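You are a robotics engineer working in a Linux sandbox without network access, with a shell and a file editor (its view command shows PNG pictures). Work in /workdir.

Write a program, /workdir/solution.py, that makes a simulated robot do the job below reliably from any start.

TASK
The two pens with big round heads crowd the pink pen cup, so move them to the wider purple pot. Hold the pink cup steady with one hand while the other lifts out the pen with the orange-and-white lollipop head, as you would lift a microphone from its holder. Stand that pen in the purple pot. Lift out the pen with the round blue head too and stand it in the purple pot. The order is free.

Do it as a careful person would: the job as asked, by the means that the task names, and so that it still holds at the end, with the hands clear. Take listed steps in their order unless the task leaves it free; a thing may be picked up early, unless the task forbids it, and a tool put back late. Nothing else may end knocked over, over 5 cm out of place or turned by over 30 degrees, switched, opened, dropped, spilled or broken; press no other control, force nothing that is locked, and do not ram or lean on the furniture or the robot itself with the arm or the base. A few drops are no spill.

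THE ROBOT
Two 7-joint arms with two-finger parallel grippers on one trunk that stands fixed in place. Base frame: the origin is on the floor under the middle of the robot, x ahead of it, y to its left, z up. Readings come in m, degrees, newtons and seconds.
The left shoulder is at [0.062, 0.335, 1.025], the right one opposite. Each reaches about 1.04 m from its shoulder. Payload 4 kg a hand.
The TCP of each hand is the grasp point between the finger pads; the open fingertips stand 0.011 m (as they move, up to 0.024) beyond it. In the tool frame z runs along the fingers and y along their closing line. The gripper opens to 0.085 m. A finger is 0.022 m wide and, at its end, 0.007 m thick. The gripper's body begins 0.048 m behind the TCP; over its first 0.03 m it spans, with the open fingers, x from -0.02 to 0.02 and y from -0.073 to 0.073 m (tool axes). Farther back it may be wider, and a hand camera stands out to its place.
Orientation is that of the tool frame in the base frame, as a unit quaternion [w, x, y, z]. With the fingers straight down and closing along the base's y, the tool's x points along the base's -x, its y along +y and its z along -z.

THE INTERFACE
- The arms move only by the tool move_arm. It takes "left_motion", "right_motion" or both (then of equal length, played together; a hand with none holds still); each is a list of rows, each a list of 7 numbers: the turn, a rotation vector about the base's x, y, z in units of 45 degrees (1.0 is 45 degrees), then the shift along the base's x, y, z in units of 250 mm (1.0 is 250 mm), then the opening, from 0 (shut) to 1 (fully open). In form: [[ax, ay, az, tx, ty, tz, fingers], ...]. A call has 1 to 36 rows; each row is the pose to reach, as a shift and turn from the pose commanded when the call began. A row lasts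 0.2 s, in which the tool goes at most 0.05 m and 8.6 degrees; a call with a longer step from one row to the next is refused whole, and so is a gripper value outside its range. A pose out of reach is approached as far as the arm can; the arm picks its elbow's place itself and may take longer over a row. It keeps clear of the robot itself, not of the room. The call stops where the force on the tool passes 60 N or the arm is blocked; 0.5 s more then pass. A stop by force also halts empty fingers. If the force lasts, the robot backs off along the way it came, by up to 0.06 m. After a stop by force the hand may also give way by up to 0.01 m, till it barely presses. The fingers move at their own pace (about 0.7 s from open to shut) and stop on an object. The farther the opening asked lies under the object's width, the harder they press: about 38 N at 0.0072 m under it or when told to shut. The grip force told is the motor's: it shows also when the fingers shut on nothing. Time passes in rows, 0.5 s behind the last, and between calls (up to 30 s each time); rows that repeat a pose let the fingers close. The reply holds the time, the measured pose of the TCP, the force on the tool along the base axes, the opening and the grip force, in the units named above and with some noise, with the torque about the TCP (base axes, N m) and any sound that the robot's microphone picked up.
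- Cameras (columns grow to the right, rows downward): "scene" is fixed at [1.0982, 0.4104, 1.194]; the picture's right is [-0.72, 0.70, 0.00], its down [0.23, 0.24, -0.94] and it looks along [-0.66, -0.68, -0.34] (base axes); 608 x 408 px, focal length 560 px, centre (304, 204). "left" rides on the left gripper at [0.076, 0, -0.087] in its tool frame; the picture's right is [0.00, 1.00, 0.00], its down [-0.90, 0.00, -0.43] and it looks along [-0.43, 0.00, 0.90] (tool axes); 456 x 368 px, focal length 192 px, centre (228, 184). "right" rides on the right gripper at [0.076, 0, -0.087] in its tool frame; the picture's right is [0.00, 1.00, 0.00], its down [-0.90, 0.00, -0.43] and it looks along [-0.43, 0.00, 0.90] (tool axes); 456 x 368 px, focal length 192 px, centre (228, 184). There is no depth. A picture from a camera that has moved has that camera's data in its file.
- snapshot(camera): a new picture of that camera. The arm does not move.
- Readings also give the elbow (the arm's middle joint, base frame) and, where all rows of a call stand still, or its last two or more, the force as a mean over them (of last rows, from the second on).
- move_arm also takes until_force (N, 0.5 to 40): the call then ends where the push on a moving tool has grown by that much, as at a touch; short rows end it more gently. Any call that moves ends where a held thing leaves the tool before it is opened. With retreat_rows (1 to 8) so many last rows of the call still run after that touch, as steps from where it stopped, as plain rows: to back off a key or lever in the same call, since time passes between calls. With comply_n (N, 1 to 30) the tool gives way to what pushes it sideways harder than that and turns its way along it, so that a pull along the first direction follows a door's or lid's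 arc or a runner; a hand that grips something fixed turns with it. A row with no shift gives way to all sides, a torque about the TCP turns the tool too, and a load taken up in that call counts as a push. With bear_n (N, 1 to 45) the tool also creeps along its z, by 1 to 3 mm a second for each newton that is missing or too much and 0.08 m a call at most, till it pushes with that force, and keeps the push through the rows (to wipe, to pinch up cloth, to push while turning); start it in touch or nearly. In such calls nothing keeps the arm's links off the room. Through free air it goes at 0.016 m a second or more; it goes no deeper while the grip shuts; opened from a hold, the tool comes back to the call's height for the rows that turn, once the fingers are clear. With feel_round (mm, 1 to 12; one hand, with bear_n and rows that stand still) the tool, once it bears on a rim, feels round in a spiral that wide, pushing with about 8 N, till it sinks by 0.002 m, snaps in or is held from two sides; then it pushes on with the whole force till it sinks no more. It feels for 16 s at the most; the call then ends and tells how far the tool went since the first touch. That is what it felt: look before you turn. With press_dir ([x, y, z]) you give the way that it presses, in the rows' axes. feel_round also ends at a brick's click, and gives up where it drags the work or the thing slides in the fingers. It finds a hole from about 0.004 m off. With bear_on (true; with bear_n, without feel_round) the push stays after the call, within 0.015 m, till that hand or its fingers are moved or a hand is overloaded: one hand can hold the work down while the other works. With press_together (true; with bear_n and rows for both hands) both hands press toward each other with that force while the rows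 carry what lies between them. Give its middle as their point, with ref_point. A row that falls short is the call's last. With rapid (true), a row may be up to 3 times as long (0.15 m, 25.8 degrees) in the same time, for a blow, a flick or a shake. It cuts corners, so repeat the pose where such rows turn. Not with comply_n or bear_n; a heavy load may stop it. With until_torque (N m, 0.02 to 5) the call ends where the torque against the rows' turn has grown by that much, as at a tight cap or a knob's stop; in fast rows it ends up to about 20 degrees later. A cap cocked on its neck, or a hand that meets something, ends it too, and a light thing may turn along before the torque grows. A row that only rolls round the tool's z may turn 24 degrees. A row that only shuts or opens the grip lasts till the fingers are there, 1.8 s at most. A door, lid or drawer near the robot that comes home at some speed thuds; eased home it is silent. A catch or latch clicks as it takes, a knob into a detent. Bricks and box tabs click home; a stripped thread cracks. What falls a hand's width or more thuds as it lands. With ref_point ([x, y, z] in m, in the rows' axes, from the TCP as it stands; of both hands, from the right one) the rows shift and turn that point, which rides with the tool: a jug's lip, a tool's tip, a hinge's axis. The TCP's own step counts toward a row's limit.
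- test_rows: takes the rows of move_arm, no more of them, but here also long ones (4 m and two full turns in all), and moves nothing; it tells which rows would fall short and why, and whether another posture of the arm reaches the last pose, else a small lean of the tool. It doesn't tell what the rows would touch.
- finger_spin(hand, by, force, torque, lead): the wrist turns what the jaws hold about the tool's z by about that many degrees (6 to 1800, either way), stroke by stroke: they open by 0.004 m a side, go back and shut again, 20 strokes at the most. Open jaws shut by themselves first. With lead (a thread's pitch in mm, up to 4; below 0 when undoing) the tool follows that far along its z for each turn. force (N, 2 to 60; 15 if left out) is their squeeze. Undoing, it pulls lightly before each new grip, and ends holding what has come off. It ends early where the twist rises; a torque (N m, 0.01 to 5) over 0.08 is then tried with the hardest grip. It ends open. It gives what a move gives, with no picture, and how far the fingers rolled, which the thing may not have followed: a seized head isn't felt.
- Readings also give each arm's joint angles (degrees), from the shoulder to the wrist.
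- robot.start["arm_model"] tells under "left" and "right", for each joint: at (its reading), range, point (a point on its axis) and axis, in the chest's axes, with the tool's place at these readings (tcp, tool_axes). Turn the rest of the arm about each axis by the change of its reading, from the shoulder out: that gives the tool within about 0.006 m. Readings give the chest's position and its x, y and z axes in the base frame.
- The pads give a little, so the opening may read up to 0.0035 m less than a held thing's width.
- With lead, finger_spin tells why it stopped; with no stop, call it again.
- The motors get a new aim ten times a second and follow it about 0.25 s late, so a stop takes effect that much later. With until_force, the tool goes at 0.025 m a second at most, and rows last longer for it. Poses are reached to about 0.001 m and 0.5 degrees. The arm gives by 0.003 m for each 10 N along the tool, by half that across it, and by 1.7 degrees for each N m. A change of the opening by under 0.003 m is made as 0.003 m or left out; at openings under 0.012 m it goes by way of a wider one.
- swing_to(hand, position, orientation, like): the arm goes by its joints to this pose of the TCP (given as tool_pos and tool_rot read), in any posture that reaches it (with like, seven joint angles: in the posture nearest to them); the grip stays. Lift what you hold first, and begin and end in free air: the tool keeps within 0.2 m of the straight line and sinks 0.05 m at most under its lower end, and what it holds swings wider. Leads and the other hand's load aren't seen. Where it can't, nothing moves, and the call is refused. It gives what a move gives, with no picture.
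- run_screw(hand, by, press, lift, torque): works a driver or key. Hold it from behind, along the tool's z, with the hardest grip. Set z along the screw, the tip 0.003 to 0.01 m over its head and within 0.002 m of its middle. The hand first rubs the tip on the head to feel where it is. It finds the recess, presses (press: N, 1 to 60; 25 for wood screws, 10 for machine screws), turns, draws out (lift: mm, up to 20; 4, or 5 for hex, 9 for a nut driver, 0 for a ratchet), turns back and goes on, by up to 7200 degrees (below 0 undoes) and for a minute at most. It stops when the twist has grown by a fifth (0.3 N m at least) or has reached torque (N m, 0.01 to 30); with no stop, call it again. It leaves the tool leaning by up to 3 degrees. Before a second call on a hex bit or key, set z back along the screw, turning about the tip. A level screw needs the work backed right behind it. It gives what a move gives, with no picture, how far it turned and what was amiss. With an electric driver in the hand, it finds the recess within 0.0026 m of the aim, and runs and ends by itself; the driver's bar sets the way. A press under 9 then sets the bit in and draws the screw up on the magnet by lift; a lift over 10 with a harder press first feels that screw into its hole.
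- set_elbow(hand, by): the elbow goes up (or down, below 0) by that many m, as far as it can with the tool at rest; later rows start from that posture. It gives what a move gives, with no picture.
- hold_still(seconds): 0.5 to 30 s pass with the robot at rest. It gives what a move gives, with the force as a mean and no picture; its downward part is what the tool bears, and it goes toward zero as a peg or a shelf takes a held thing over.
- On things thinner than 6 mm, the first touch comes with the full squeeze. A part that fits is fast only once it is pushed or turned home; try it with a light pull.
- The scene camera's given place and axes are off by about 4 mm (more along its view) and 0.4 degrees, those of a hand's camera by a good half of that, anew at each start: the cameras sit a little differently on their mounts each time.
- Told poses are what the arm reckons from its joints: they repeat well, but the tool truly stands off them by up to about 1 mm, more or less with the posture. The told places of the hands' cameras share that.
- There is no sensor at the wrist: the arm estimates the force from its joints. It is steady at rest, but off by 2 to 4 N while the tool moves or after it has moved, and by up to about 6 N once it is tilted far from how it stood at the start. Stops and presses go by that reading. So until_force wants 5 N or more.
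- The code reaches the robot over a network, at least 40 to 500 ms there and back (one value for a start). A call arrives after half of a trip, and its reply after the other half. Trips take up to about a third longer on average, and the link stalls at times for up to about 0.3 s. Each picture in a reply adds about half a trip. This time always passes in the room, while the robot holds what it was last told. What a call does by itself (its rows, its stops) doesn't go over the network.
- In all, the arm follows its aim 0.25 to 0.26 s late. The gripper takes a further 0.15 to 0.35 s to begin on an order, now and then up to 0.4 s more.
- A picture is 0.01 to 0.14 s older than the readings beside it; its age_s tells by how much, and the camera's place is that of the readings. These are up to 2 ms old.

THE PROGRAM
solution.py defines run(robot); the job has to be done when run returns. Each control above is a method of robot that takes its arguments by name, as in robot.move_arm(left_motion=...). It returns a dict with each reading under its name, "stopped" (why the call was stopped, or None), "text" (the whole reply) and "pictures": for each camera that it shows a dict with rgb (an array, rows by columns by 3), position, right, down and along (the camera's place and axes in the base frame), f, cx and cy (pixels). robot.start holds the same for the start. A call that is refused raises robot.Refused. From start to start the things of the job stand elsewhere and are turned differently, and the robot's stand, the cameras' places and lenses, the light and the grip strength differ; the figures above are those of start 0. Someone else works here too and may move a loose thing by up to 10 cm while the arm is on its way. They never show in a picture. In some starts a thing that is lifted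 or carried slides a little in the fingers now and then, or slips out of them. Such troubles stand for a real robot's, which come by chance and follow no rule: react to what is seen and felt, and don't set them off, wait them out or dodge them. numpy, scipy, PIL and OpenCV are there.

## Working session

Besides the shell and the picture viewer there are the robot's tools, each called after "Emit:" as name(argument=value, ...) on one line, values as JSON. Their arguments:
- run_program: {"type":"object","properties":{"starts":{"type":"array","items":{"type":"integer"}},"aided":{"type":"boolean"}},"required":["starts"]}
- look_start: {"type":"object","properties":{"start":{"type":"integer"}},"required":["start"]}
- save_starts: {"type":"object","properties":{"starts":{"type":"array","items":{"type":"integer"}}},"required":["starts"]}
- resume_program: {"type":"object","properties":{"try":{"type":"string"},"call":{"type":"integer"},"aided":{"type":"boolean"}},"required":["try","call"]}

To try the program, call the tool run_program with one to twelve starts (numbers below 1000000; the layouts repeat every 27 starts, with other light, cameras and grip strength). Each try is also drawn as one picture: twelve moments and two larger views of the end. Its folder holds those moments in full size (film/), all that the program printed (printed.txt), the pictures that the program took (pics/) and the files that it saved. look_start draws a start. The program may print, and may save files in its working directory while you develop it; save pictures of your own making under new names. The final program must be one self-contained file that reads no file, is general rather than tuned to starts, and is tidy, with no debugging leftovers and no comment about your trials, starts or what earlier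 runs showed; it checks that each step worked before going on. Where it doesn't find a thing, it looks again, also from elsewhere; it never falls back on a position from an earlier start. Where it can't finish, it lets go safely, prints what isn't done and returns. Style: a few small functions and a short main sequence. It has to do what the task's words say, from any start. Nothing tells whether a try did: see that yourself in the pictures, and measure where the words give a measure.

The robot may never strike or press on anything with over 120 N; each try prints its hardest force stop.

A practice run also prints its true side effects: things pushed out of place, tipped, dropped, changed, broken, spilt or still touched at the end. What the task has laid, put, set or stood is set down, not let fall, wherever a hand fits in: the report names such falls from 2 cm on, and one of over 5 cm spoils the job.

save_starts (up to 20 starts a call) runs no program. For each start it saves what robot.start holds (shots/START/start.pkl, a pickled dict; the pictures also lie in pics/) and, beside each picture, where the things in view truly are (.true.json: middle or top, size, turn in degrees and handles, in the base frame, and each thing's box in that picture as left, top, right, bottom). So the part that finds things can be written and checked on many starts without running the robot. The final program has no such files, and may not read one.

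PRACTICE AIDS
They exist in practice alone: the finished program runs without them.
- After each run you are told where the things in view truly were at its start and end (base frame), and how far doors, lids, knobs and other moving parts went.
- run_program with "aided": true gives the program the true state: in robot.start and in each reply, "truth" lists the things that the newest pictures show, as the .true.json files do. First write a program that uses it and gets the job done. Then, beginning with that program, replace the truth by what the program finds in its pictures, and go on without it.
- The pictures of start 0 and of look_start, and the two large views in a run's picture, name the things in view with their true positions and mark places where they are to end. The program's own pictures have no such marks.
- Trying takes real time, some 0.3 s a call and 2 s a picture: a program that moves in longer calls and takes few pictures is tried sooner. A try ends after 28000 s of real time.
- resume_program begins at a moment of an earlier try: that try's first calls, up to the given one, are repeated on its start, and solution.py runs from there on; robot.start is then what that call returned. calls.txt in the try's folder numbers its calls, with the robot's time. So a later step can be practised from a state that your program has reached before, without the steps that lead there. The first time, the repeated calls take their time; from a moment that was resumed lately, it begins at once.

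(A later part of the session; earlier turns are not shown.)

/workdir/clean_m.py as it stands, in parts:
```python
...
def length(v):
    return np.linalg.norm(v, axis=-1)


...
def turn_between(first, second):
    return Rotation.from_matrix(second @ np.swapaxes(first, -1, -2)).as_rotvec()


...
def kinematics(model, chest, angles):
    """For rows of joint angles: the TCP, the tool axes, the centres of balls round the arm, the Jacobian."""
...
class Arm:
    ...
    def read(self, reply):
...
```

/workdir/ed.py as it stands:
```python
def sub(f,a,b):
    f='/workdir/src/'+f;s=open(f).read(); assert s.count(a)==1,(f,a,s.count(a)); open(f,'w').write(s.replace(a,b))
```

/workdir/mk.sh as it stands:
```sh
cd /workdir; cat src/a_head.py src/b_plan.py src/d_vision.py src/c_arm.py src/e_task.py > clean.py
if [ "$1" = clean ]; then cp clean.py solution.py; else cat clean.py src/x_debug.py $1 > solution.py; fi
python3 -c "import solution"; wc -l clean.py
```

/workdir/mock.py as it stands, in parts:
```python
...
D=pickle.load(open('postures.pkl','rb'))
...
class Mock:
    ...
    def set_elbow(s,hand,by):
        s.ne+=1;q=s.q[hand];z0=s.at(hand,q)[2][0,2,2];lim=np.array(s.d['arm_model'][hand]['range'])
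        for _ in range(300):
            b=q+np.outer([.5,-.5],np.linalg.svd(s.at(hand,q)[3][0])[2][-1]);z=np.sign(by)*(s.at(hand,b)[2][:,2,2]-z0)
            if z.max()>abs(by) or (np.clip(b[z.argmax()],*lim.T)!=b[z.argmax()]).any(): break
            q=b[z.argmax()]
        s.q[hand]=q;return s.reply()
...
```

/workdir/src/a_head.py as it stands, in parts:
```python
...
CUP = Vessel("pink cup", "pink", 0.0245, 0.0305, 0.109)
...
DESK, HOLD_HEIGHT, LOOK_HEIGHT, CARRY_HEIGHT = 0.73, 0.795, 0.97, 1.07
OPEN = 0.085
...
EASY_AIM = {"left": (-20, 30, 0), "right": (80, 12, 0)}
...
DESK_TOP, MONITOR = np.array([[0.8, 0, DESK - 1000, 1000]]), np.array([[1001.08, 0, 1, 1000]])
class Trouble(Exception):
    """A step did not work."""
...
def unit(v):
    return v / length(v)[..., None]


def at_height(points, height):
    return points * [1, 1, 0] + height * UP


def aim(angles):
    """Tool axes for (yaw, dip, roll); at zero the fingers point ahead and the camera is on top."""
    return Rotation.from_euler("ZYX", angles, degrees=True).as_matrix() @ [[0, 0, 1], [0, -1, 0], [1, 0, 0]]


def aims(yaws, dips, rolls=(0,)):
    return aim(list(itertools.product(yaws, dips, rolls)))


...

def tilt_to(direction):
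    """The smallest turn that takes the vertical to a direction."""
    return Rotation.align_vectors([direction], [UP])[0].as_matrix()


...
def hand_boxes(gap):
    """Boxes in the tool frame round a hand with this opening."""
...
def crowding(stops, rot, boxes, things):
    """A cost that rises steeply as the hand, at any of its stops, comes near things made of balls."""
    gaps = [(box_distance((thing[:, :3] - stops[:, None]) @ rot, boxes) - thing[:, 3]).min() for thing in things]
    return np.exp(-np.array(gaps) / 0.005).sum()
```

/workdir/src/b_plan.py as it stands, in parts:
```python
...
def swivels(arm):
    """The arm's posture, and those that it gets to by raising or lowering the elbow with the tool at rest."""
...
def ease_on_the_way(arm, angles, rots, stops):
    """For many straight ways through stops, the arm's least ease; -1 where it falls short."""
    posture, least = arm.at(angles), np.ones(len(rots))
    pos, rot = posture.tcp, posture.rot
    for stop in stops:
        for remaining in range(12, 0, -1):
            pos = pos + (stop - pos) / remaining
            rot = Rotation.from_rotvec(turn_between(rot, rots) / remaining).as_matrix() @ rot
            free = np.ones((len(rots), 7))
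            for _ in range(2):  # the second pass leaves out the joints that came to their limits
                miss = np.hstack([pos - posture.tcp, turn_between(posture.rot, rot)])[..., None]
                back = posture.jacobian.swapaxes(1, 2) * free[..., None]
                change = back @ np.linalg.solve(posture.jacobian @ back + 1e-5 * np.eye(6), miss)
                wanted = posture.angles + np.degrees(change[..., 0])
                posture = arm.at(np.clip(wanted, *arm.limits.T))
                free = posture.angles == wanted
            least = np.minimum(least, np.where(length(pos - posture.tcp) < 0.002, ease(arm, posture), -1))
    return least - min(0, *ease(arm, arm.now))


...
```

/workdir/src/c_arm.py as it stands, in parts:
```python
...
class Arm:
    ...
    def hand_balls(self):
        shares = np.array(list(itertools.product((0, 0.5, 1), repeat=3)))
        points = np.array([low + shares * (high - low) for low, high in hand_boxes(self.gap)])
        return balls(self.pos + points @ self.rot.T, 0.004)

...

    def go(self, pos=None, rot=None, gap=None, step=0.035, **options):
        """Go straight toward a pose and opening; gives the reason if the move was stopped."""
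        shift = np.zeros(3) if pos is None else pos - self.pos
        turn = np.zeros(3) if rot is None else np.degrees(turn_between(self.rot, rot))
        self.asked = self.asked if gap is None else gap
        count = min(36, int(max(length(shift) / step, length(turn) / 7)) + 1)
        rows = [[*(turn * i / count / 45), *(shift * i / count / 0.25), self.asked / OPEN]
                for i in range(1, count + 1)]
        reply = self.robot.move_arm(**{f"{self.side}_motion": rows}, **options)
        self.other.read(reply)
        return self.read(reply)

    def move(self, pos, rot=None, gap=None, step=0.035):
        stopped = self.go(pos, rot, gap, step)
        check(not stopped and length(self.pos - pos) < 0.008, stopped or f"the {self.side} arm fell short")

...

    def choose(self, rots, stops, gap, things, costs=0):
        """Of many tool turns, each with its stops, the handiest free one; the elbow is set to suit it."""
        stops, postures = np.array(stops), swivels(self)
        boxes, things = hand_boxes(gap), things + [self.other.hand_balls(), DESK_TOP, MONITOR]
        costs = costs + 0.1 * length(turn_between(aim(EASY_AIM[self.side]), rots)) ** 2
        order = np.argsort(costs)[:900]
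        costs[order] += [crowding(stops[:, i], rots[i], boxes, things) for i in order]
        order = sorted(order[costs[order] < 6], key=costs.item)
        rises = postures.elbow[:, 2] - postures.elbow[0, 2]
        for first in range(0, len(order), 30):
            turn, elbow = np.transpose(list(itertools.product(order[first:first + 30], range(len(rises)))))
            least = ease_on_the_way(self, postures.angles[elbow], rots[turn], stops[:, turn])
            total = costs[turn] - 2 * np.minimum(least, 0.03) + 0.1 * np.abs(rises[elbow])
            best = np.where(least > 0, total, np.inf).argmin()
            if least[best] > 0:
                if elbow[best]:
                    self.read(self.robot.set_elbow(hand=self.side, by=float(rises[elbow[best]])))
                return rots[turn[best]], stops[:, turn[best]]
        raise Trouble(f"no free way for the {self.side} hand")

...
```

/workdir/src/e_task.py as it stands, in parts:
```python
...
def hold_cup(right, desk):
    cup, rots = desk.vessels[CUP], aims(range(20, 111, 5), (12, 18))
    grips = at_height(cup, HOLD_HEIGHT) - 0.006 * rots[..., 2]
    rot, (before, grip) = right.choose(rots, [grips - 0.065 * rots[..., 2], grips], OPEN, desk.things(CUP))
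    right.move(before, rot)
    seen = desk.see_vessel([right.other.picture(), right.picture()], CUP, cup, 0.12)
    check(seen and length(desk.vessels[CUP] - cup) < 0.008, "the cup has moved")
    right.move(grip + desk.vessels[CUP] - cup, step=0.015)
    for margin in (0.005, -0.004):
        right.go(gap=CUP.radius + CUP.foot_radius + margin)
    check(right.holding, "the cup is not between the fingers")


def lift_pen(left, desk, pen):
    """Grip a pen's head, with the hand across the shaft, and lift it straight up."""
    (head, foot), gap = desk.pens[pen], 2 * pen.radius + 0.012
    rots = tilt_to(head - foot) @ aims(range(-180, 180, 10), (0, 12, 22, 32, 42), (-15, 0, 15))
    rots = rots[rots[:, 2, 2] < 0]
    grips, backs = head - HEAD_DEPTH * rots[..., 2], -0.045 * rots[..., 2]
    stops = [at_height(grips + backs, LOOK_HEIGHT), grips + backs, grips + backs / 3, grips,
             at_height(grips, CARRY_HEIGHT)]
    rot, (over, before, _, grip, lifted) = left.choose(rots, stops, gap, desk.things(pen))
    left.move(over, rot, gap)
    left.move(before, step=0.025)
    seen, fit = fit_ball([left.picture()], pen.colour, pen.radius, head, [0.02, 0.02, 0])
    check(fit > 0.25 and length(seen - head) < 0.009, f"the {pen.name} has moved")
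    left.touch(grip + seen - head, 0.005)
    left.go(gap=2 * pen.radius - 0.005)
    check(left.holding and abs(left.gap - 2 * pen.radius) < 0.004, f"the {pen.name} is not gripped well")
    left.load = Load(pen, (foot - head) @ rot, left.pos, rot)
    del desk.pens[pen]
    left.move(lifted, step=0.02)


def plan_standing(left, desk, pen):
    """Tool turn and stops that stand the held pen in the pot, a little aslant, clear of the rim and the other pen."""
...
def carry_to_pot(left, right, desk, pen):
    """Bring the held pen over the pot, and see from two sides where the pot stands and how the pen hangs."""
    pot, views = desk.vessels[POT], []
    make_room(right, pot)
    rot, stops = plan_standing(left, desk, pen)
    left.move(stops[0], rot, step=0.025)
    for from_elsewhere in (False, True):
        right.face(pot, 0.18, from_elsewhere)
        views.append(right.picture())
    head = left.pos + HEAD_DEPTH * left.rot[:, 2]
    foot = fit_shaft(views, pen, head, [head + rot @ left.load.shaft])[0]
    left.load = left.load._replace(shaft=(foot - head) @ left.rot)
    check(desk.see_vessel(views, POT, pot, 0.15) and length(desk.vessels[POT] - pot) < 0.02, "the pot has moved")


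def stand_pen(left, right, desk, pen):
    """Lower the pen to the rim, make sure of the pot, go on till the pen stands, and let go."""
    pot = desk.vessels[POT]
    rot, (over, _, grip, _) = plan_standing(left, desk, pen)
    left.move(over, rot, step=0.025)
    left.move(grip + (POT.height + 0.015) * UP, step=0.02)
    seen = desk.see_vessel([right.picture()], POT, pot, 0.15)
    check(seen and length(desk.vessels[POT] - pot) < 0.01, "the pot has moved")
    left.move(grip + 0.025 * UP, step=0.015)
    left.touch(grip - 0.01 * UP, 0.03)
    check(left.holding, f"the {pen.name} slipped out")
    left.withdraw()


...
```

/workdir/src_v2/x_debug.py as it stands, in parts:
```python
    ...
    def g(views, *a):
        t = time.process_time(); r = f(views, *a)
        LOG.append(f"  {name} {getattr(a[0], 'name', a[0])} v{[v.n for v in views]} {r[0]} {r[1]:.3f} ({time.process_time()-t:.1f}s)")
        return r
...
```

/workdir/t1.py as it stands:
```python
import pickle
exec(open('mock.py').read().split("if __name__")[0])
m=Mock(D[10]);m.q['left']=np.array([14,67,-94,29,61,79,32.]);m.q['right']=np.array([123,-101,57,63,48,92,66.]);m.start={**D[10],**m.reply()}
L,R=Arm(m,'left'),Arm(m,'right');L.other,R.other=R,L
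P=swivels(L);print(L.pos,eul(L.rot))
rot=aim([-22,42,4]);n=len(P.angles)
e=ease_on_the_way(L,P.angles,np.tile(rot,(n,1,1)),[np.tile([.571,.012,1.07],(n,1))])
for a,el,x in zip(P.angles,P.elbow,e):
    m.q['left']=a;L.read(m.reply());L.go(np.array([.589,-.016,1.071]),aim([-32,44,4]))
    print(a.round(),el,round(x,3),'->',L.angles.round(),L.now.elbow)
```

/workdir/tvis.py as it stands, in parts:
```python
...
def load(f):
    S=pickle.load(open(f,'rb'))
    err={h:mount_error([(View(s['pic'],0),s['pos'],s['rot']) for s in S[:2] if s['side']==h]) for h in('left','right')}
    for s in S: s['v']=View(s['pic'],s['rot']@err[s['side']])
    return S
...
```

```bash
cd /workdir && sed -i "s/^L,R=Arm/W.update({POT:np.zeros(3),CUP:np.zeros(3),**{p:np.zeros((2,3)) for p in PENS}})\nL,R=Arm/" t1.py && OMP_NUM_THREADS=1 python3 t1.py;  grep -v "fit_\|snap" runs/016_start309/log.txt | grep " l \|left" | cut -c1-150
```

```text
[ 0.675 -0.148  1.076] [-79  51   0]
12.1 swing l [0.326 0.098 1.051] [ 81  84 -68] g85.1 f0 F[ 1  2 -2] el[0.01 0.12 1.39] q[ -80  -30  -92   94  -23   85 -159]  
14.2 swing l [0.228 0.06  1.053] [ 58  77 -60] g85.1 f0 F[3 1 0] el[-0.08  0.17  1.39] q[ -54  -29  -88   98  -16   84 -150]  
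16.4 swing l [0.223 0.088 1.112] [ 23  69 -73] g85.1 f0 F[ 0  1 -1] el[-0.09  0.28  1.41] q[ -23  -22  -71   99   -1   81 -144]  
18.6 swing l [0.245 0.097 1.143] [  8  62 -67] g85.1 f0 F[0 0 0] el[-0.05  0.35  1.43] q[   9  -14  -53  101   15   78 -138]  
21.0 swing l [0.289 0.059 1.126] [  4  58 -46] g85.1 f0 F[0 2 1] el[0.05 0.35 1.44] q[  42   -2  -33  102   31   75 -132]  
23.3 swing l [ 0.295 -0.023  1.09 ] [  1  48 -21] g85.1 f0 F[ 2  2 -1] el[0.08 0.26 1.44] q[  75   10  -12  103   47   73 -126]  
25.4 swing l [ 0.336 -0.144  0.965] [-4 36  8] g85.1 f0 F[2 3 0] el[0.11 0.09 1.37] q[  79   35  -12  101   72   66 -122]  
27.5 swing l [ 0.396 -0.061  0.868] [16 50 27] g85.1 f0 F[0 0 1] el[0.26 0.11 1.32] q[  50   45  -34  100   71   71 -111]  
29.7 swing l [ 0.453 -0.017  0.906] [ 7 58 19] g85.1 f0 F[-1  1  0] el[0.35 0.24 1.31] q[  20   48  -64  104   81   76 -102]  
32.0 swing l [0.543 0.067 1.032] [-10  48  -2] g85.1 f0 F[ 0  0 -2] el[0.37 0.41 1.29] q[-13  51 -96 108  93  82 -93]  
37.3 move_ l [ 0.655 -0.046  0.97 ] [-20  30   0] g85.1 f0 F[-1  3 -1] el[0.44 0.35 1.21] q[ -1  65 -78 103 130  71 -97]  
  choose left n474 [-68  47  17] gaps [28, 214, 0, 14, 18, 31] (2.2s)
54.5 move_ l [ 0.716 -0.069  0.97 ] [-69  47  16] g45.2 f0 F[-1  3  0] el[0.46 0.38 1.15] q[ -6  74 -90  59  64  56  33]  
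55.5 move_ l [ 0.715 -0.068  0.924] [-69  47  16] g45.2 f0 F[-1  1  0] el[0.46 0.39 1.12] q[ -7  78 -88  63  68  52  32]  
59.0 move_ l [ 0.726 -0.101  0.891] [-69  47  16] g45.2 f0 F[-1  3  1] el[0.47 0.36 1.1 ] q[ -2  80 -86  58  68  50  33]  
60.3 move_ l [ 0.726 -0.101  0.891] [-68  47  16] g32.7 f19 F[-1  3  1] el[0.47 0.36 1.1 ] q[ -2  80 -86  58  68  50  33]  
62.7 move_ l [ 0.726 -0.097  1.07 ] [-69  47  16] g32.7 f19 F[1 3 1] el[0.45 0.32 1.19] q[  4  67 -92  40  60  68  39]  
  choose left n1944 [-17  29   5] gaps [139, 37, 146, 162, 131, 408] (2.1s)
75.1 move_ l [0.924 0.094 1.071] [-17  28   6] g32.7 f18 F[2 0 0] el[0.43 0.38 1.23] q[ -6  62 -63  54  90  34 -39]  
88.1 set_e l [0.924 0.093 1.071] [-17  29   6] g32.7 f19 F[1 2 0] el[0.4  0.34 1.27] q[  0  55 -39  54  65  23 -33]  
  choose left n1944 [-26  26 -10] gaps [185, 37, 192, 212, 181, 34] (1.8s)
89.2 move_ l [0.947 0.127 1.07 ] [-26  26 -10] g32.7 f18 F[2 1 1] el[0.42 0.4  1.22] q[-10  63 -56  48  54  23 -17]  
90.7 move_ l [0.947 0.127 1.001] [-26  26 -10] g32.7 f18 F[ 2  2 -1] el[0.43 0.4  1.21] q[ -9  64 -48  54  56  13 -23]  
92.8 move_ l [0.948 0.126 0.913] [-26  26 -10] g32.7 f18 F[2 2 0] el[0.45 0.37 1.19] q[ -6  68 -34  58  55   0 -30]  
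95.5 move_ l [0.947 0.127 0.888] [-26  26 -10] g32.7 f18 F[0 2 0] el[0.45 0.36 1.18] q[ -4  69 -29  58  52  -4 -30] stopped in row 9 (left hand): the 
96.8 move_ l [0.947 0.127 0.888] [-26  26 -10] g49.2 f0 F[0 2 0] el[0.45 0.36 1.18] q[ -4  69 -29  58  52  -4 -30]  
98.4 move_ l [0.894 0.152 0.932] [-26  27 -10] g49.2 f0 F[ 1  1 -1] el[0.41 0.37 1.26] q[ -5  57 -22  74  46 -11 -30]  
99.5 move_ l [0.894 0.152 0.97 ] [-26  27 -10] g49.2 f0 F[2 2 0] el[0.4  0.39 1.27] q[ -8  55 -28  72  49  -4 -31]  
103.6 move_ l [0.879 0.124 0.97 ] [-20  30   0] g85.1 f0 F[2 3 1] el[0.38 0.3  1.3 ] q[  6  50 -10  75  41  -4 -31]  
112.9 move_ l [ 0.652 -0.061  0.97 ] [-10  20   0] g85.1 f0 F[2 2 0] el[ 0.12 -0.01  1.27] q[ 82  54  55 105 -25 -19 -26]  
128.1 set_e l [ 0.652 -0.061  0.97 ] [-10  20   0] g85.1 f0 F[3 1 1] el[ 0.07 -0.06  1.17] q[ 90  68  78 106  31 -20 -96]  
  choose left n486 [-56  48 -23] gaps [26, 176, 189, 9, 21, 14] (1.6s)
130.3 move_ l [ 0.758 -0.055  0.971] [-56  48 -23] g40.3 f0 F[0 3 0] el[0.33 0.11 1.26] q[  40   55   49   59  102  -61 -132]  
132.1 move_ l [ 0.758 -0.057  0.929] [-56  48 -23] g40.3 f0 F[1 3 0] el[0.34 0.11 1.25] q[  40   58   47   62   98  -57 -127]  
135.4 move_ l [ 0.78  -0.077  0.895] [-55  48 -23] g40.3 f0 F[0 2 0] el[0.36 0.1  1.21] q[  38   63   46   55   97  -56 -130]  
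137.2 move_ l [ 0.78  -0.077  0.894] [-55  48 -23] g28.1 f18 F[0 2 0] el[0.36 0.1  1.21] q[  38   63   46   55   97  -56 -130]  
139.7 move_ l [ 0.775 -0.079  1.07 ] [-56  48 -23] g28.1 f19 F[ 0  2 -1] el[0.35 0.13 1.26] q[  35   56   52   37  107  -71 -152]  
  choose left n1944 [-39  29 -22] gaps [211, 34, 14, 244, 211, 442] (2.8s)
152.6 move_ l [0.963 0.13  1.07 ] [-39  29 -22] g28.1 f19 F[0 1 1] el[0.44 0.27 1.19] q[  10   66   45   24   90  -56 -143]  
164.8 set_e l [0.963 0.131 1.069] [-39  29 -22] g28.1 f19 F[0 2 0] el[0.45 0.24 1.14] q[  14   73   89   25   50  -66 -147]  
  choose left n1944 [-50  23  -5] gaps [191, 38, 4, 226, 192, 58] (2.4s)
166.4 move_ l [0.937 0.118 1.071] [-49  24  -5] g28.1 f19 F[ 1  2 -1] el[0.46 0.24 1.13] q[  14   74   88   30   39  -74 -117]  
167.8 move_ l [0.936 0.118 1.002] [-50  24  -5] g28.1 f19 F[1 2 0] el[0.46 0.22 1.1 ] q[  17   79   85   38   37  -75 -109]  
170.0 move_ l [0.936 0.118 0.915] [-50  23  -6] g28.1 f19 F[1 2 1] el[0.46 0.21 1.05] q[  18   85   82   42   33  -74 -101]  
172.3 move_ l [0.936 0.118 0.896] [-50  23  -5] g28.1 f18 F[0 2 2] el[0.46 0.21 1.04] q[ 18  86  81  42  32 -73 -99] stopped in row 8 (left hand): the
173.6 move_ l [0.936 0.118 0.896] [-50  23  -5] g44.9 f0 F[0 2 1] el[0.46 0.21 1.04] q[ 18  86  81  42  32 -73 -99]  
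175.2 move_ l [0.897 0.163 0.936] [-49  23  -5] g44.9 f0 F[1 1 1] el[0.46 0.2  1.08] q[ 20  82  81  56  35 -84 -95]  
176.2 move_ l [0.898 0.163 0.971] [-50  23  -5] g44.9 f0 F[1 2 0] el[0.45 0.2  1.1 ] q[ 20  79  83  55  36 -85 -98]  
181.4 move_ l [0.879 0.125 0.969] [-20  30   0] g84.8 f0 F[1 0 0] el[0.36 0.05 1.11] q[  45   78   92   77   50  -61 -115]  Traceback (most recent call last):
  File "/workdir/t1.py", line 10, in <module>
    m.q['left']=a;L.read(m.reply());L.go(np.array([.589,-.016,1.071]),aim([-32,44,4]))
                                    ~~~~^^^^^^^^^^^^^^^^^^^^^^^^^^^^^^^^^^^^^^^^^^^^^^
  File "<string>", line 450, in go
  File "<string>", line 48, in move_arm
ValueError: call stack is not deep enough
```

```bash
cd /workdir && sed -i "s/^L,R=Arm/m.worst=-9\nL,R=Arm/" t1.py && OMP_NUM_THREADS=1 python3 t1.py; cat m1.txt
```

```text
[ 0.675 -0.148  1.076] [-79  51   0]
[ 14.  67. -94.  29.  61.  79.  32.] [0.437 0.249 1.195] -0.028 -> [-13.  41. -80.  97.  81.  48. -58.] [[0.32  0.4   1.348]]
[ 14.  65. -83.  29.  50.  76.  34.] [0.429 0.251 1.211] -0.065 -> [ -7.  30. -61.  97.  66.  34. -51.] [[0.261 0.363 1.393]]
[ 14.  62. -72.  29.  39.  74.  36.] [0.421 0.25  1.226] -0.076 -> [  2.  24. -44.  98.  51.  25. -40.] [[0.224 0.33  1.412]]
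[ 15.  60. -62.  29.  28.  73.  39.] [0.412 0.246 1.24 ] -0.074 -> [ 12.  20. -30.  98.  37.  21. -29.] [[0.203 0.307 1.42 ]]
[ 16.  58. -51.  29.  17.  72.  42.] [0.403 0.24  1.252] -0.074 -> [ 20.  19. -18.  98.  25.  19. -19.] [[0.188 0.289 1.423]]
[ 18.  56. -40.  29.   6.  71.  45.] [0.393 0.232 1.262] -0.07 -> [27. 18. -8. 98. 13. 18. -9.] [[0.178 0.275 1.425]]
[ 20.  55. -29.  30.  -5.  71.  48.] [0.384 0.222 1.271] -0.071 -> [34. 18.  1. 99.  3. 18.  0.] [[0.169 0.263 1.426]]
[  15.   69. -105.   29.   72.   82.   30.] [0.443 0.244 1.179] 0.038 -> [-13.  53. -95.  97.  93.  65. -59.] [[0.383 0.416 1.281]]
[  16.   72. -116.   29.   83.   85.   29.] [0.447 0.237 1.163] 0.055 -> [  -9.   65. -108.   97.  102.   81.  -58.] [[0.431 0.405 1.21 ]]
[  17.   74. -126.   29.   94.   88.   29.] [0.45  0.227 1.148] 0.036 -> [  -4.   75. -120.   97.  112.   95.  -54.] [[0.462 0.374 1.142]]
[  19.   76. -137.   30.  105.   92.   29.] [0.45  0.215 1.134] 0.002 -> [   2.   83. -131.   98.  121.  108.  -48.] [[0.477 0.329 1.083]]
[  21.   77. -148.   30.  116.   95.   30.] [0.449 0.2   1.123] 0.002 -> [   8.   88. -141.   98.  131.  117.  -42.] [[0.478 0.285 1.043]]
[  23.   78. -159.   30.  127.   98.   31.] [0.445 0.184 1.114] -1.0 -> [   8.   88. -141.   98.  131.  117.  -42.] [[0.478 0.285 1.043]]
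moved 7 7 FAIL  n77 e7 worst 9 ('l', 'hand', 'lift_pen', 'move_pen') 47s cup[ 0.75 -0.08] pot[ 1.015 -0.01 ] ['Trouble: no free way for the left hand', 'Trouble: the right arm fell short']
```

```bash
cd /workdir && cat > t2.py <<'E'
import pickle,re,glob
exec(open('mock.py').read().split("if __name__")[0])
pat=re.compile(r'([\d.]+) (\S+) ([lr]) \[(.*?)\] \[(.*?)\] g.*q\[(.*?)\](.*)')
d=D[10];rows=[]
def K(h,q): return kinematics(d['arm_model'][h],np.array(d['chest position']),np.atleast_2d(q))
for f in sorted(glob.glob(sys.argv[1]+'/log.txt')):
    last={};t0=0
    for l in open(f):
        m=pat.match(l)
        if not m: continue
        h={'l':'left','r':'right'}[m[3]];q=np.array(m[6].split(),float)
        if m[2]=='move_' and h in last:
            a=last[h];A,B=K(h,a),K(h,q);dist=length(B.tcp-A.tcp)[0];tv=turn_between(A.rot[0],B.rot[0])
            if dist>.02:
                p=a.copy();smin=1
                for s in np.linspace(0,1,30)[1:].tolist()+[1]:
                    P=K(h,p);J=P.jacobian[0];e=np.r_[A.tcp[0]+s*(B.tcp[0]-A.tcp[0])-P.tcp[0],turn_between(P.rot[0],Rotation.from_rotvec(s*tv).as_matrix()@A.rot[0])]
                    p=p+np.degrees(J.T@np.linalg.solve(J@J.T+1e-5*np.eye(6),e));smin=min(smin,np.linalg.svd(J)[1][-1])
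                rows.append((length(K(h,p).elbow-B.elbow)[0],f[5:17],m[1],h[0],round(dist,2),int(np.degrees(length(tv))),round(smin,3),a.astype(int),q.astype(int),(q-p).round().astype(int),(B.elbow-K(h,p).elbow)[0].round(2)))
        last[h]=q
rows.sort(key=lambda r:-r[0]);print(len(rows),np.percentile([r[0] for r in rows],[50,80,90,95]))
for r in rows[:32]: print(round(r[0],3),*r[1:])
E
OMP_NUM_THREADS=1 python3 t2.py 'runs/01[156]*'
```

```text
842 [0.002 0.004 0.014 0.031]
0.415 015_start16/ 224.0 r 0.12 40 0.057 [ -16  100 -127   39   64   52   62] [ 16  52 -11  92  -7 -42  13] [  25  -54  102    1 -177 -106   71] [-0.08  0.16  0.37]
0.403 015_start1/l 92.0 r 0.15 50 0.048 [156 -99  54  33  52  71  74] [170 -52 141 113  -4 -56  33] [  13   56   71    0 -172 -130   92] [-0.05  0.1   0.39]
0.149 015_start16/ 128.4 l 0.04 25 0.092 [173 -64 158  69  51 -31 -34] [170 -65 121  68 -70 -28 115] [ -19  -12  -49    1 -111  -29  145] [ 0.05  0.12 -0.07]
0.134 015_start9/l 75.6 r 0.29 0 0.137 [ -43  113 -156   59   69  104   60] [ -42  111 -118   99   66   52   38] [-15 -13  29  -1 -19 -24   8] [-0.02 -0.1   0.09]
0.119 016_start307 72.7 l 0.16 43 0.073 [  14   70 -104   29   72   81   30] [-11  36 -74  97  77  43 -56] [  1 -16  21   0 -16 -22   3] [-0.08 -0.03  0.08]
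0.103 011_start1/l 180.2 l 0.07 174 0.003 [ 22  66 -72   1  78  81 136] [  16   79 -138   28  148   74  -50] [  4  14 -71   1  69  18   7] [ 0.03 -0.03 -0.1 ]
0.101 016_start310 126.2 l 0.15 45 0.078 [   0   75 -106   32   71   65   10] [  8  39 -52  82  80  54 -80] [  7 -13  26   0 -17 -18   1] [-0.07 -0.04  0.07]
0.098 015_start3/l 176.3 l 0.04 46 0.151 [  -4  102 -156   65  117   94   24] [  -8  104 -126  105  151   94  -48] [-11  -9  18   0 -11  -8 -16] [0.01 0.07 0.07]
0.093 015_start14/ 131.7 r 0.11 0 0.183 [ -47  122 -160   84   68  103   44] [ -51  118 -133   93   62   77   45] [-13  -7  23  -1 -13 -16   7] [-0.04 -0.07  0.05]
0.093 015_start14/ 211.3 r 0.11 0 0.183 [ -47  122 -160   84   68  103   44] [ -51  118 -133   93   62   77   45] [-13  -7  23  -1 -13 -16   7] [-0.04 -0.07  0.05]
0.093 015_start14/ 103.8 r 0.09 29 0.144 [ -46  123 -150   92   69   90   41] [ -68  124 -127  139  100   62   -8] [-13  -8  19   0   1 -17  -2] [-0.05 -0.06  0.05]
0.092 015_start14/ 183.8 r 0.1 29 0.141 [ -46  123 -150   92   69   91   41] [ -68  124 -128  140  100   62   -8] [-13  -8  19   0   1 -17  -2] [-0.05 -0.06  0.05]
0.092 015_start16/ 252.0 l 0.02 35 0.151 [172 -67 146  84  20 -51   2] [175 -59 138  68 -78 -17 109] [-13  -6 -31   1 -78 -18  99] [ 0.03  0.08 -0.03]
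0.092 015_start16/ 102.0 l 0.07 24 0.008 [173 -68 116  56 122  17 -56] [173 -66 140  48 100 -10 -74] [  6  11  36   0  18 -18 -50] [-0.02 -0.05  0.07]
0.091 015_start14/ 99.2 r 0.14 1 0.139 [ -42  113 -159   60   71  105   59] [ -54  118 -134   92   59   80   46] [-12  -7  23  -1 -12 -15   8] [-0.04 -0.07  0.04]
0.073 011_start14/ 153.0 l 0.17 33 0.109 [  9  62 -82  47  68  62  -8] [ 38  34 -36  86  81  57 -84] [ 11  -8  23   0 -12 -13   1] [-0.06 -0.02  0.03]
0.069 015_start9/l 71.8 l 0.18 54 0.088 [ 10  69 -99  36  65  76  29] [-11  35 -70  92  68  49 -55] [  3  -9  14   0 -12 -12   5] [-0.05 -0.02  0.04]
0.057 015_start16/ 119.6 r 0.21 49 0.089 [ 14  58 -32  87 -31 -54  43] [-31  91 -92  50  22  42  75] [ -2  -7  20   0 -28  -6  12] [-0.   -0.01  0.06]
0.056 015_start3/l 102.6 l 0.06 3 0.205 [  -5  107 -138   94  151   92  -34] [  -8  103 -125  105  150   94  -50] [-5 -6 10  0 -6 -5 -9] [0.01 0.04 0.04]
0.054 015_start16/ 94.5 r 0.14 50 0.076 [ -18   97 -112   40   48   47   66] [ 28  54  -7  88 -32 -46  25] [  9  -2  15   0   0   5 -11] [-0.03  0.04  0.01]
0.053 016_start308 99.1 l 0.08 13 0.089 [-16  60 -60  73  88  30 -47] [-17  62 -70  96 130  53 -94] [ -3   7 -11   0   1   8   8] [ 0.02  0.03 -0.04]
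0.053 015_start3/l 78.8 r 0.15 49 0.084 [ -26   99 -116   46   42   68   72] [ -5  48 -34 125   5 -62  24] [  7  -5  11   0   3   0 -11] [-0.02  0.04  0.03]
0.051 015_start14/ 121.1 l 0.07 1 0.193 [  15   79  -72  116  152   96 -113] [  19   68  -70  125  141  101 -124] [ 2 -7  7  0 -4 -6 -7] [-0.02 -0.01  0.05]
0.049 015_start14/ 51.9 l 0.18 20 0.203 [  -4   72 -117  108  108  112  -89] [  7  75 -90 103 135  88 -94] [-1 -7  8  0 -5 -6 -6] [-0.01  0.01  0.05]
0.049 015_start16/ 246.7 r 0.16 40 0.108 [  1  59 -38  91 -13 -45  39] [-31  91 -91  51  20  42  76] [ -1  -7  17   0 -24  -4  11] [-0.   -0.01  0.05]
0.049 015_start9/l 34.0 l 0.18 21 0.203 [  -4   72 -117  108  108  112  -89] [  7  75 -89 103 136  88 -93] [-1 -7  7  0 -5 -6 -6] [-0.01  0.    0.05]
0.045 015_start16/ 173.5 l 0.07 31 0.094 [166 -60 138  71 -43  30  75] [169 -58 114 100 -48 -40  85] [-3 -5 -9  0 -2 -6  9] [ 0.02  0.02 -0.03]
0.043 015_start16/ 200.2 l 0.19 1 0.088 [175 -78 133  50 -32  31  61] [176 -68 120  41  -4  41  29] [ -4  -5 -20   0  26  -3 -11] [ 0.01  0.03 -0.03]
0.041 015_start9/l 113.1 r 0.11 1 0.136 [ -42  111 -152   58   68  100   62] [ -40  111 -137   67   62   83   58] [-5 -3 12  0 -9 -7  3] [-0.01 -0.03  0.02]
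0.038 015_start9/l 103.8 r 0.13 8 0.171 [ -41  114 -133   81   58   81   53] [ -38  111 -118   98   69   51   36] [-3 -4  8  0 -6 -7  3] [-0.   -0.02  0.03]
0.038 015_start3/l 151.3 r 0.15 49 0.068 [ -24  102 -126   47   54   71   68] [ -23  106 -105  124  166   74  -64] [-2 -5  5  0  0 -2 -7] [ 0.   -0.02  0.03]
0.038 015_start14/ 141.1 r 0.11 0 0.134 [ -41  112 -155   57   70  101   61] [ -39  112 -141   67   65   84   56] [-5 -3 12  0 -9 -6  3] [-0.01 -0.03  0.02]
```

```bash
cd /workdir && python3 - <<'E'
from ed import sub
s=open('src/c_arm.py').read()
i=s.index('    def choose(')
s=s[:i]+'''    def best_way(self, rots, stops, costs):
        """Of some ways, the best that the arm can go and the elbow's rise for it, or None."""
        postures = swivels(self)
        way, elbow = np.transpose(list(np.ndindex(len(rots), len(postures.angles))))
        rises = postures.elbow[elbow, 2] - postures.elbow[0, 2]
        least = ease_on_the_way(self, postures.angles[elbow], rots[way], stops[:, way])
        best = np.where(least > 0, costs[way] - 2 * np.minimum(least, 0.03) + 0.1 * np.abs(rises), np.inf).argmin()
        return (way[best], rises[best]) if least[best] > 0 else (None, 0)

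    def choose(self, rots, stops, gap, things, costs=0):
        """Of many tool turns, each with its stops, the handiest one that is clear of the things."""
        stops, boxes, things = np.array(stops), hand_boxes(gap), things + [self.other.hand_balls(), DESK_TOP, MONITOR]
        costs = costs + 0.1 * length(turn_between(aim(EASY_AIM[self.side]), rots)) ** 2
        order = np.argsort(costs)[:900]
        costs[order] += [crowding(stops[:, i], rots[i], boxes, things) for i in order]
        order = sorted(order[costs[order] < 6], key=costs.item)
        for first in range(0, len(order), 30):
            some = order[first:first + 30]
            way, _ = self.best_way(rots[some], stops[:, some], costs[some])
            if way is not None:
                return rots[some[way]], stops[:, some[way]]
        raise Trouble(f"no free way for the {self.side} hand")

    def travel(self, rot, stops, gap=None):
        """Go to the first of the stops in short legs, setting the elbow to suit the rest of the way."""
        legs = int(max(length(stops[0] - self.pos) / 0.06, length(turn_between(self.rot, rot)) / 0.4)) + 1
        for remaining in range(legs, 0, -1):
            _, rise = self.best_way(rot[None], stops[:, None], np.zeros(1))
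            if rise:
                self.read(self.robot.set_elbow(hand=self.side, by=float(rise)))
            self.move(*part_way(self.pos, self.rot, stops[0], rot, 1 / remaining), gap)

    def face(self, point, distance, from_elsewhere=False):
        """Hover at a distance from a point, with the camera on it."""
        rots = aims(range(-90, 111, 10), (0, 12, 20, 30))
        ways = unit(at_height(rots[..., 2], 0))
        sameness = np.maximum(ways @ unit(at_height(self.rot[:, 2], 0)) - 0.7, 0)
        places = at_height(point - distance * ways, LOOK_HEIGHT)
        wide_berth = self.other.hand_balls() + [0, 0, 0, 0.015]
        self.travel(*self.choose(rots, [places], OPEN, [wide_berth], 2 * sameness * from_elsewhere), OPEN)


'''
open('src/c_arm.py','w').write(s)
sub('c_arm.py','def go(self, pos=None, rot=None, gap=None, step=0.035,','def go(self, pos=None, rot=None, gap=None, step=0.025,')
sub('c_arm.py','def move(self, pos, rot=None, gap=None, step=0.035)','def move(self, pos, rot=None, gap=None, step=0.025)')
sub('a_head.py','''def tilt_to(''','''def part_way(pos, rot, end_pos, end_rot, share):
    return pos + share * (end_pos - pos), Rotation.from_rotvec(share * turn_between(rot, end_rot)).as_matrix() @ rot


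def tilt_to(''')
sub('b_plan.py','''            pos = pos + (stop - pos) / remaining
            rot = Rotation.from_rotvec(turn_between(rot, rots) / remaining).as_matrix() @ rot
''','''            pos, rot = part_way(pos, rot, stop, rots, 1 / remaining)
''')
sub('e_task.py','''    rot, (before, grip) = right.choose(rots, [grips - 0.065 * rots[..., 2], grips], OPEN, desk.things(CUP))
    right.move(before, rot)
''','''    rot, stops = right.choose(rots, [grips - 0.065 * rots[..., 2], grips], OPEN, desk.things(CUP))
    right.travel(rot, stops)
''')
sub('e_task.py','right.move(grip + desk.vessels[CUP] - cup','right.move(stops[1] + desk.vessels[CUP] - cup')
sub('e_task.py','''    rot, (over, before, _, grip, lifted) = left.choose(rots, stops, gap, desk.things(pen))
    left.move(over, rot, gap)
    left.move(before, step=0.025)
''','''    rot, stops = left.choose(rots, stops, gap, desk.things(pen))
    _, before, _, grip, lifted = stops
    left.travel(rot, stops, gap)
    left.move(before)
''')
sub('e_task.py','''    rot, stops = plan_standing(left, desk, pen)
    left.move(stops[0], rot, step=0.025)
''','''    left.travel(*plan_standing(left, desk, pen))
''')
sub('e_task.py','[head + rot @ left.load.shaft]','[head + left.rot @ left.load.shaft]')
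sub('e_task.py','''    rot, (over, _, grip, _) = plan_standing(left, desk, pen)
    left.move(over, rot, step=0.025)
''','''    rot, stops = plan_standing(left, desk, pen)
    _, _, grip, _ = stops
    left.travel(rot, stops)
''')
sub('e_task.py','rot, step=0.025)','rot)')
E
sh mk.sh; cat m1.txt;  OMP_NUM_THREADS=1 python3 mock.py plain "[10,9,12,14]" v
```

```text
765 clean.py
moved 7 7 FAIL  n77 e7 worst 9 ('l', 'hand', 'lift_pen', 'move_pen') 47s cup[ 0.75 -0.08] pot[ 1.015 -0.01 ] ['Trouble: no free way for the left hand', 'Trouble: the right arm fell short']
plain 10 10 ok  n110 e5 worst 9 ('l', 'hand', 'lift_pen', 'move_pen') 24s cup[ 0.7  -0.13] pot[0.593 0.044] []
plain 9 9 ok  n115 e5 worst 9 ('l', 'hand', 'lift_pen', 'move_pen') 27s cup[ 0.7  -0.13] pot[0.616 0.064] []
plain 12 12 ok  n117 e6 worst 9 ('l', 'hand', 'lift_pen', 'move_pen') 29s cup[ 0.75 -0.08] pot[0.975 0.091] []
plain 14 14 ok  n100 e3 worst 10 ('r', 'blue pen', 'move_pen', 'run') 24s cup[ 0.7  -0.13] pot[ 0.588 -0.117] []
plain 4 of 4
```

```bash
cd /workdir && python3 - <<'E'
from ed import sub
sub('c_arm.py','''"""Of some ways, the best that the arm can go and the elbow's rise for it, or None."""''','''"""Of some ways, the one that suits the arm best, the elbow's rise for it, and whether it is free."""''')
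sub('c_arm.py','''        best = np.where(least > 0, costs[way] - 2 * np.minimum(least, 0.03) + 0.1 * np.abs(rises), np.inf).argmin()
        return (way[best], rises[best]) if least[best] > 0 else (None, 0)
''','''        best = np.argmin(costs[way] + 0.1 * np.abs(rises) - 2 * np.minimum(least, 0.03) + 10 * (least <= 0))
        return way[best], rises[best], least[best] > 0
''')
sub('c_arm.py','''            way, _ = self.best_way(rots[some], stops[:, some], costs[some])
            if way is not None:
''','''            way, _, is_free = self.best_way(rots[some], stops[:, some], costs[some])
            if is_free:
''')
sub('c_arm.py','_, rise = self','_, rise, _ = self')
E
sh mk.sh; cat m1.txt
```

```text
765 clean.py
moved 7 7 FAIL  n77 e7 worst 9 ('l', 'hand', 'lift_pen', 'move_pen') 47s cup[ 0.75 -0.08] pot[ 1.015 -0.01 ] ['Trouble: no free way for the left hand', 'Trouble: the right arm fell short']
moved 16 16 ok TWIN n58 e9 worst -3 ('l', 'hand', 'stand_pen', 'move_pen') 23s cup[ 0.8  -0.08] pot[1.047 0.079] []
```

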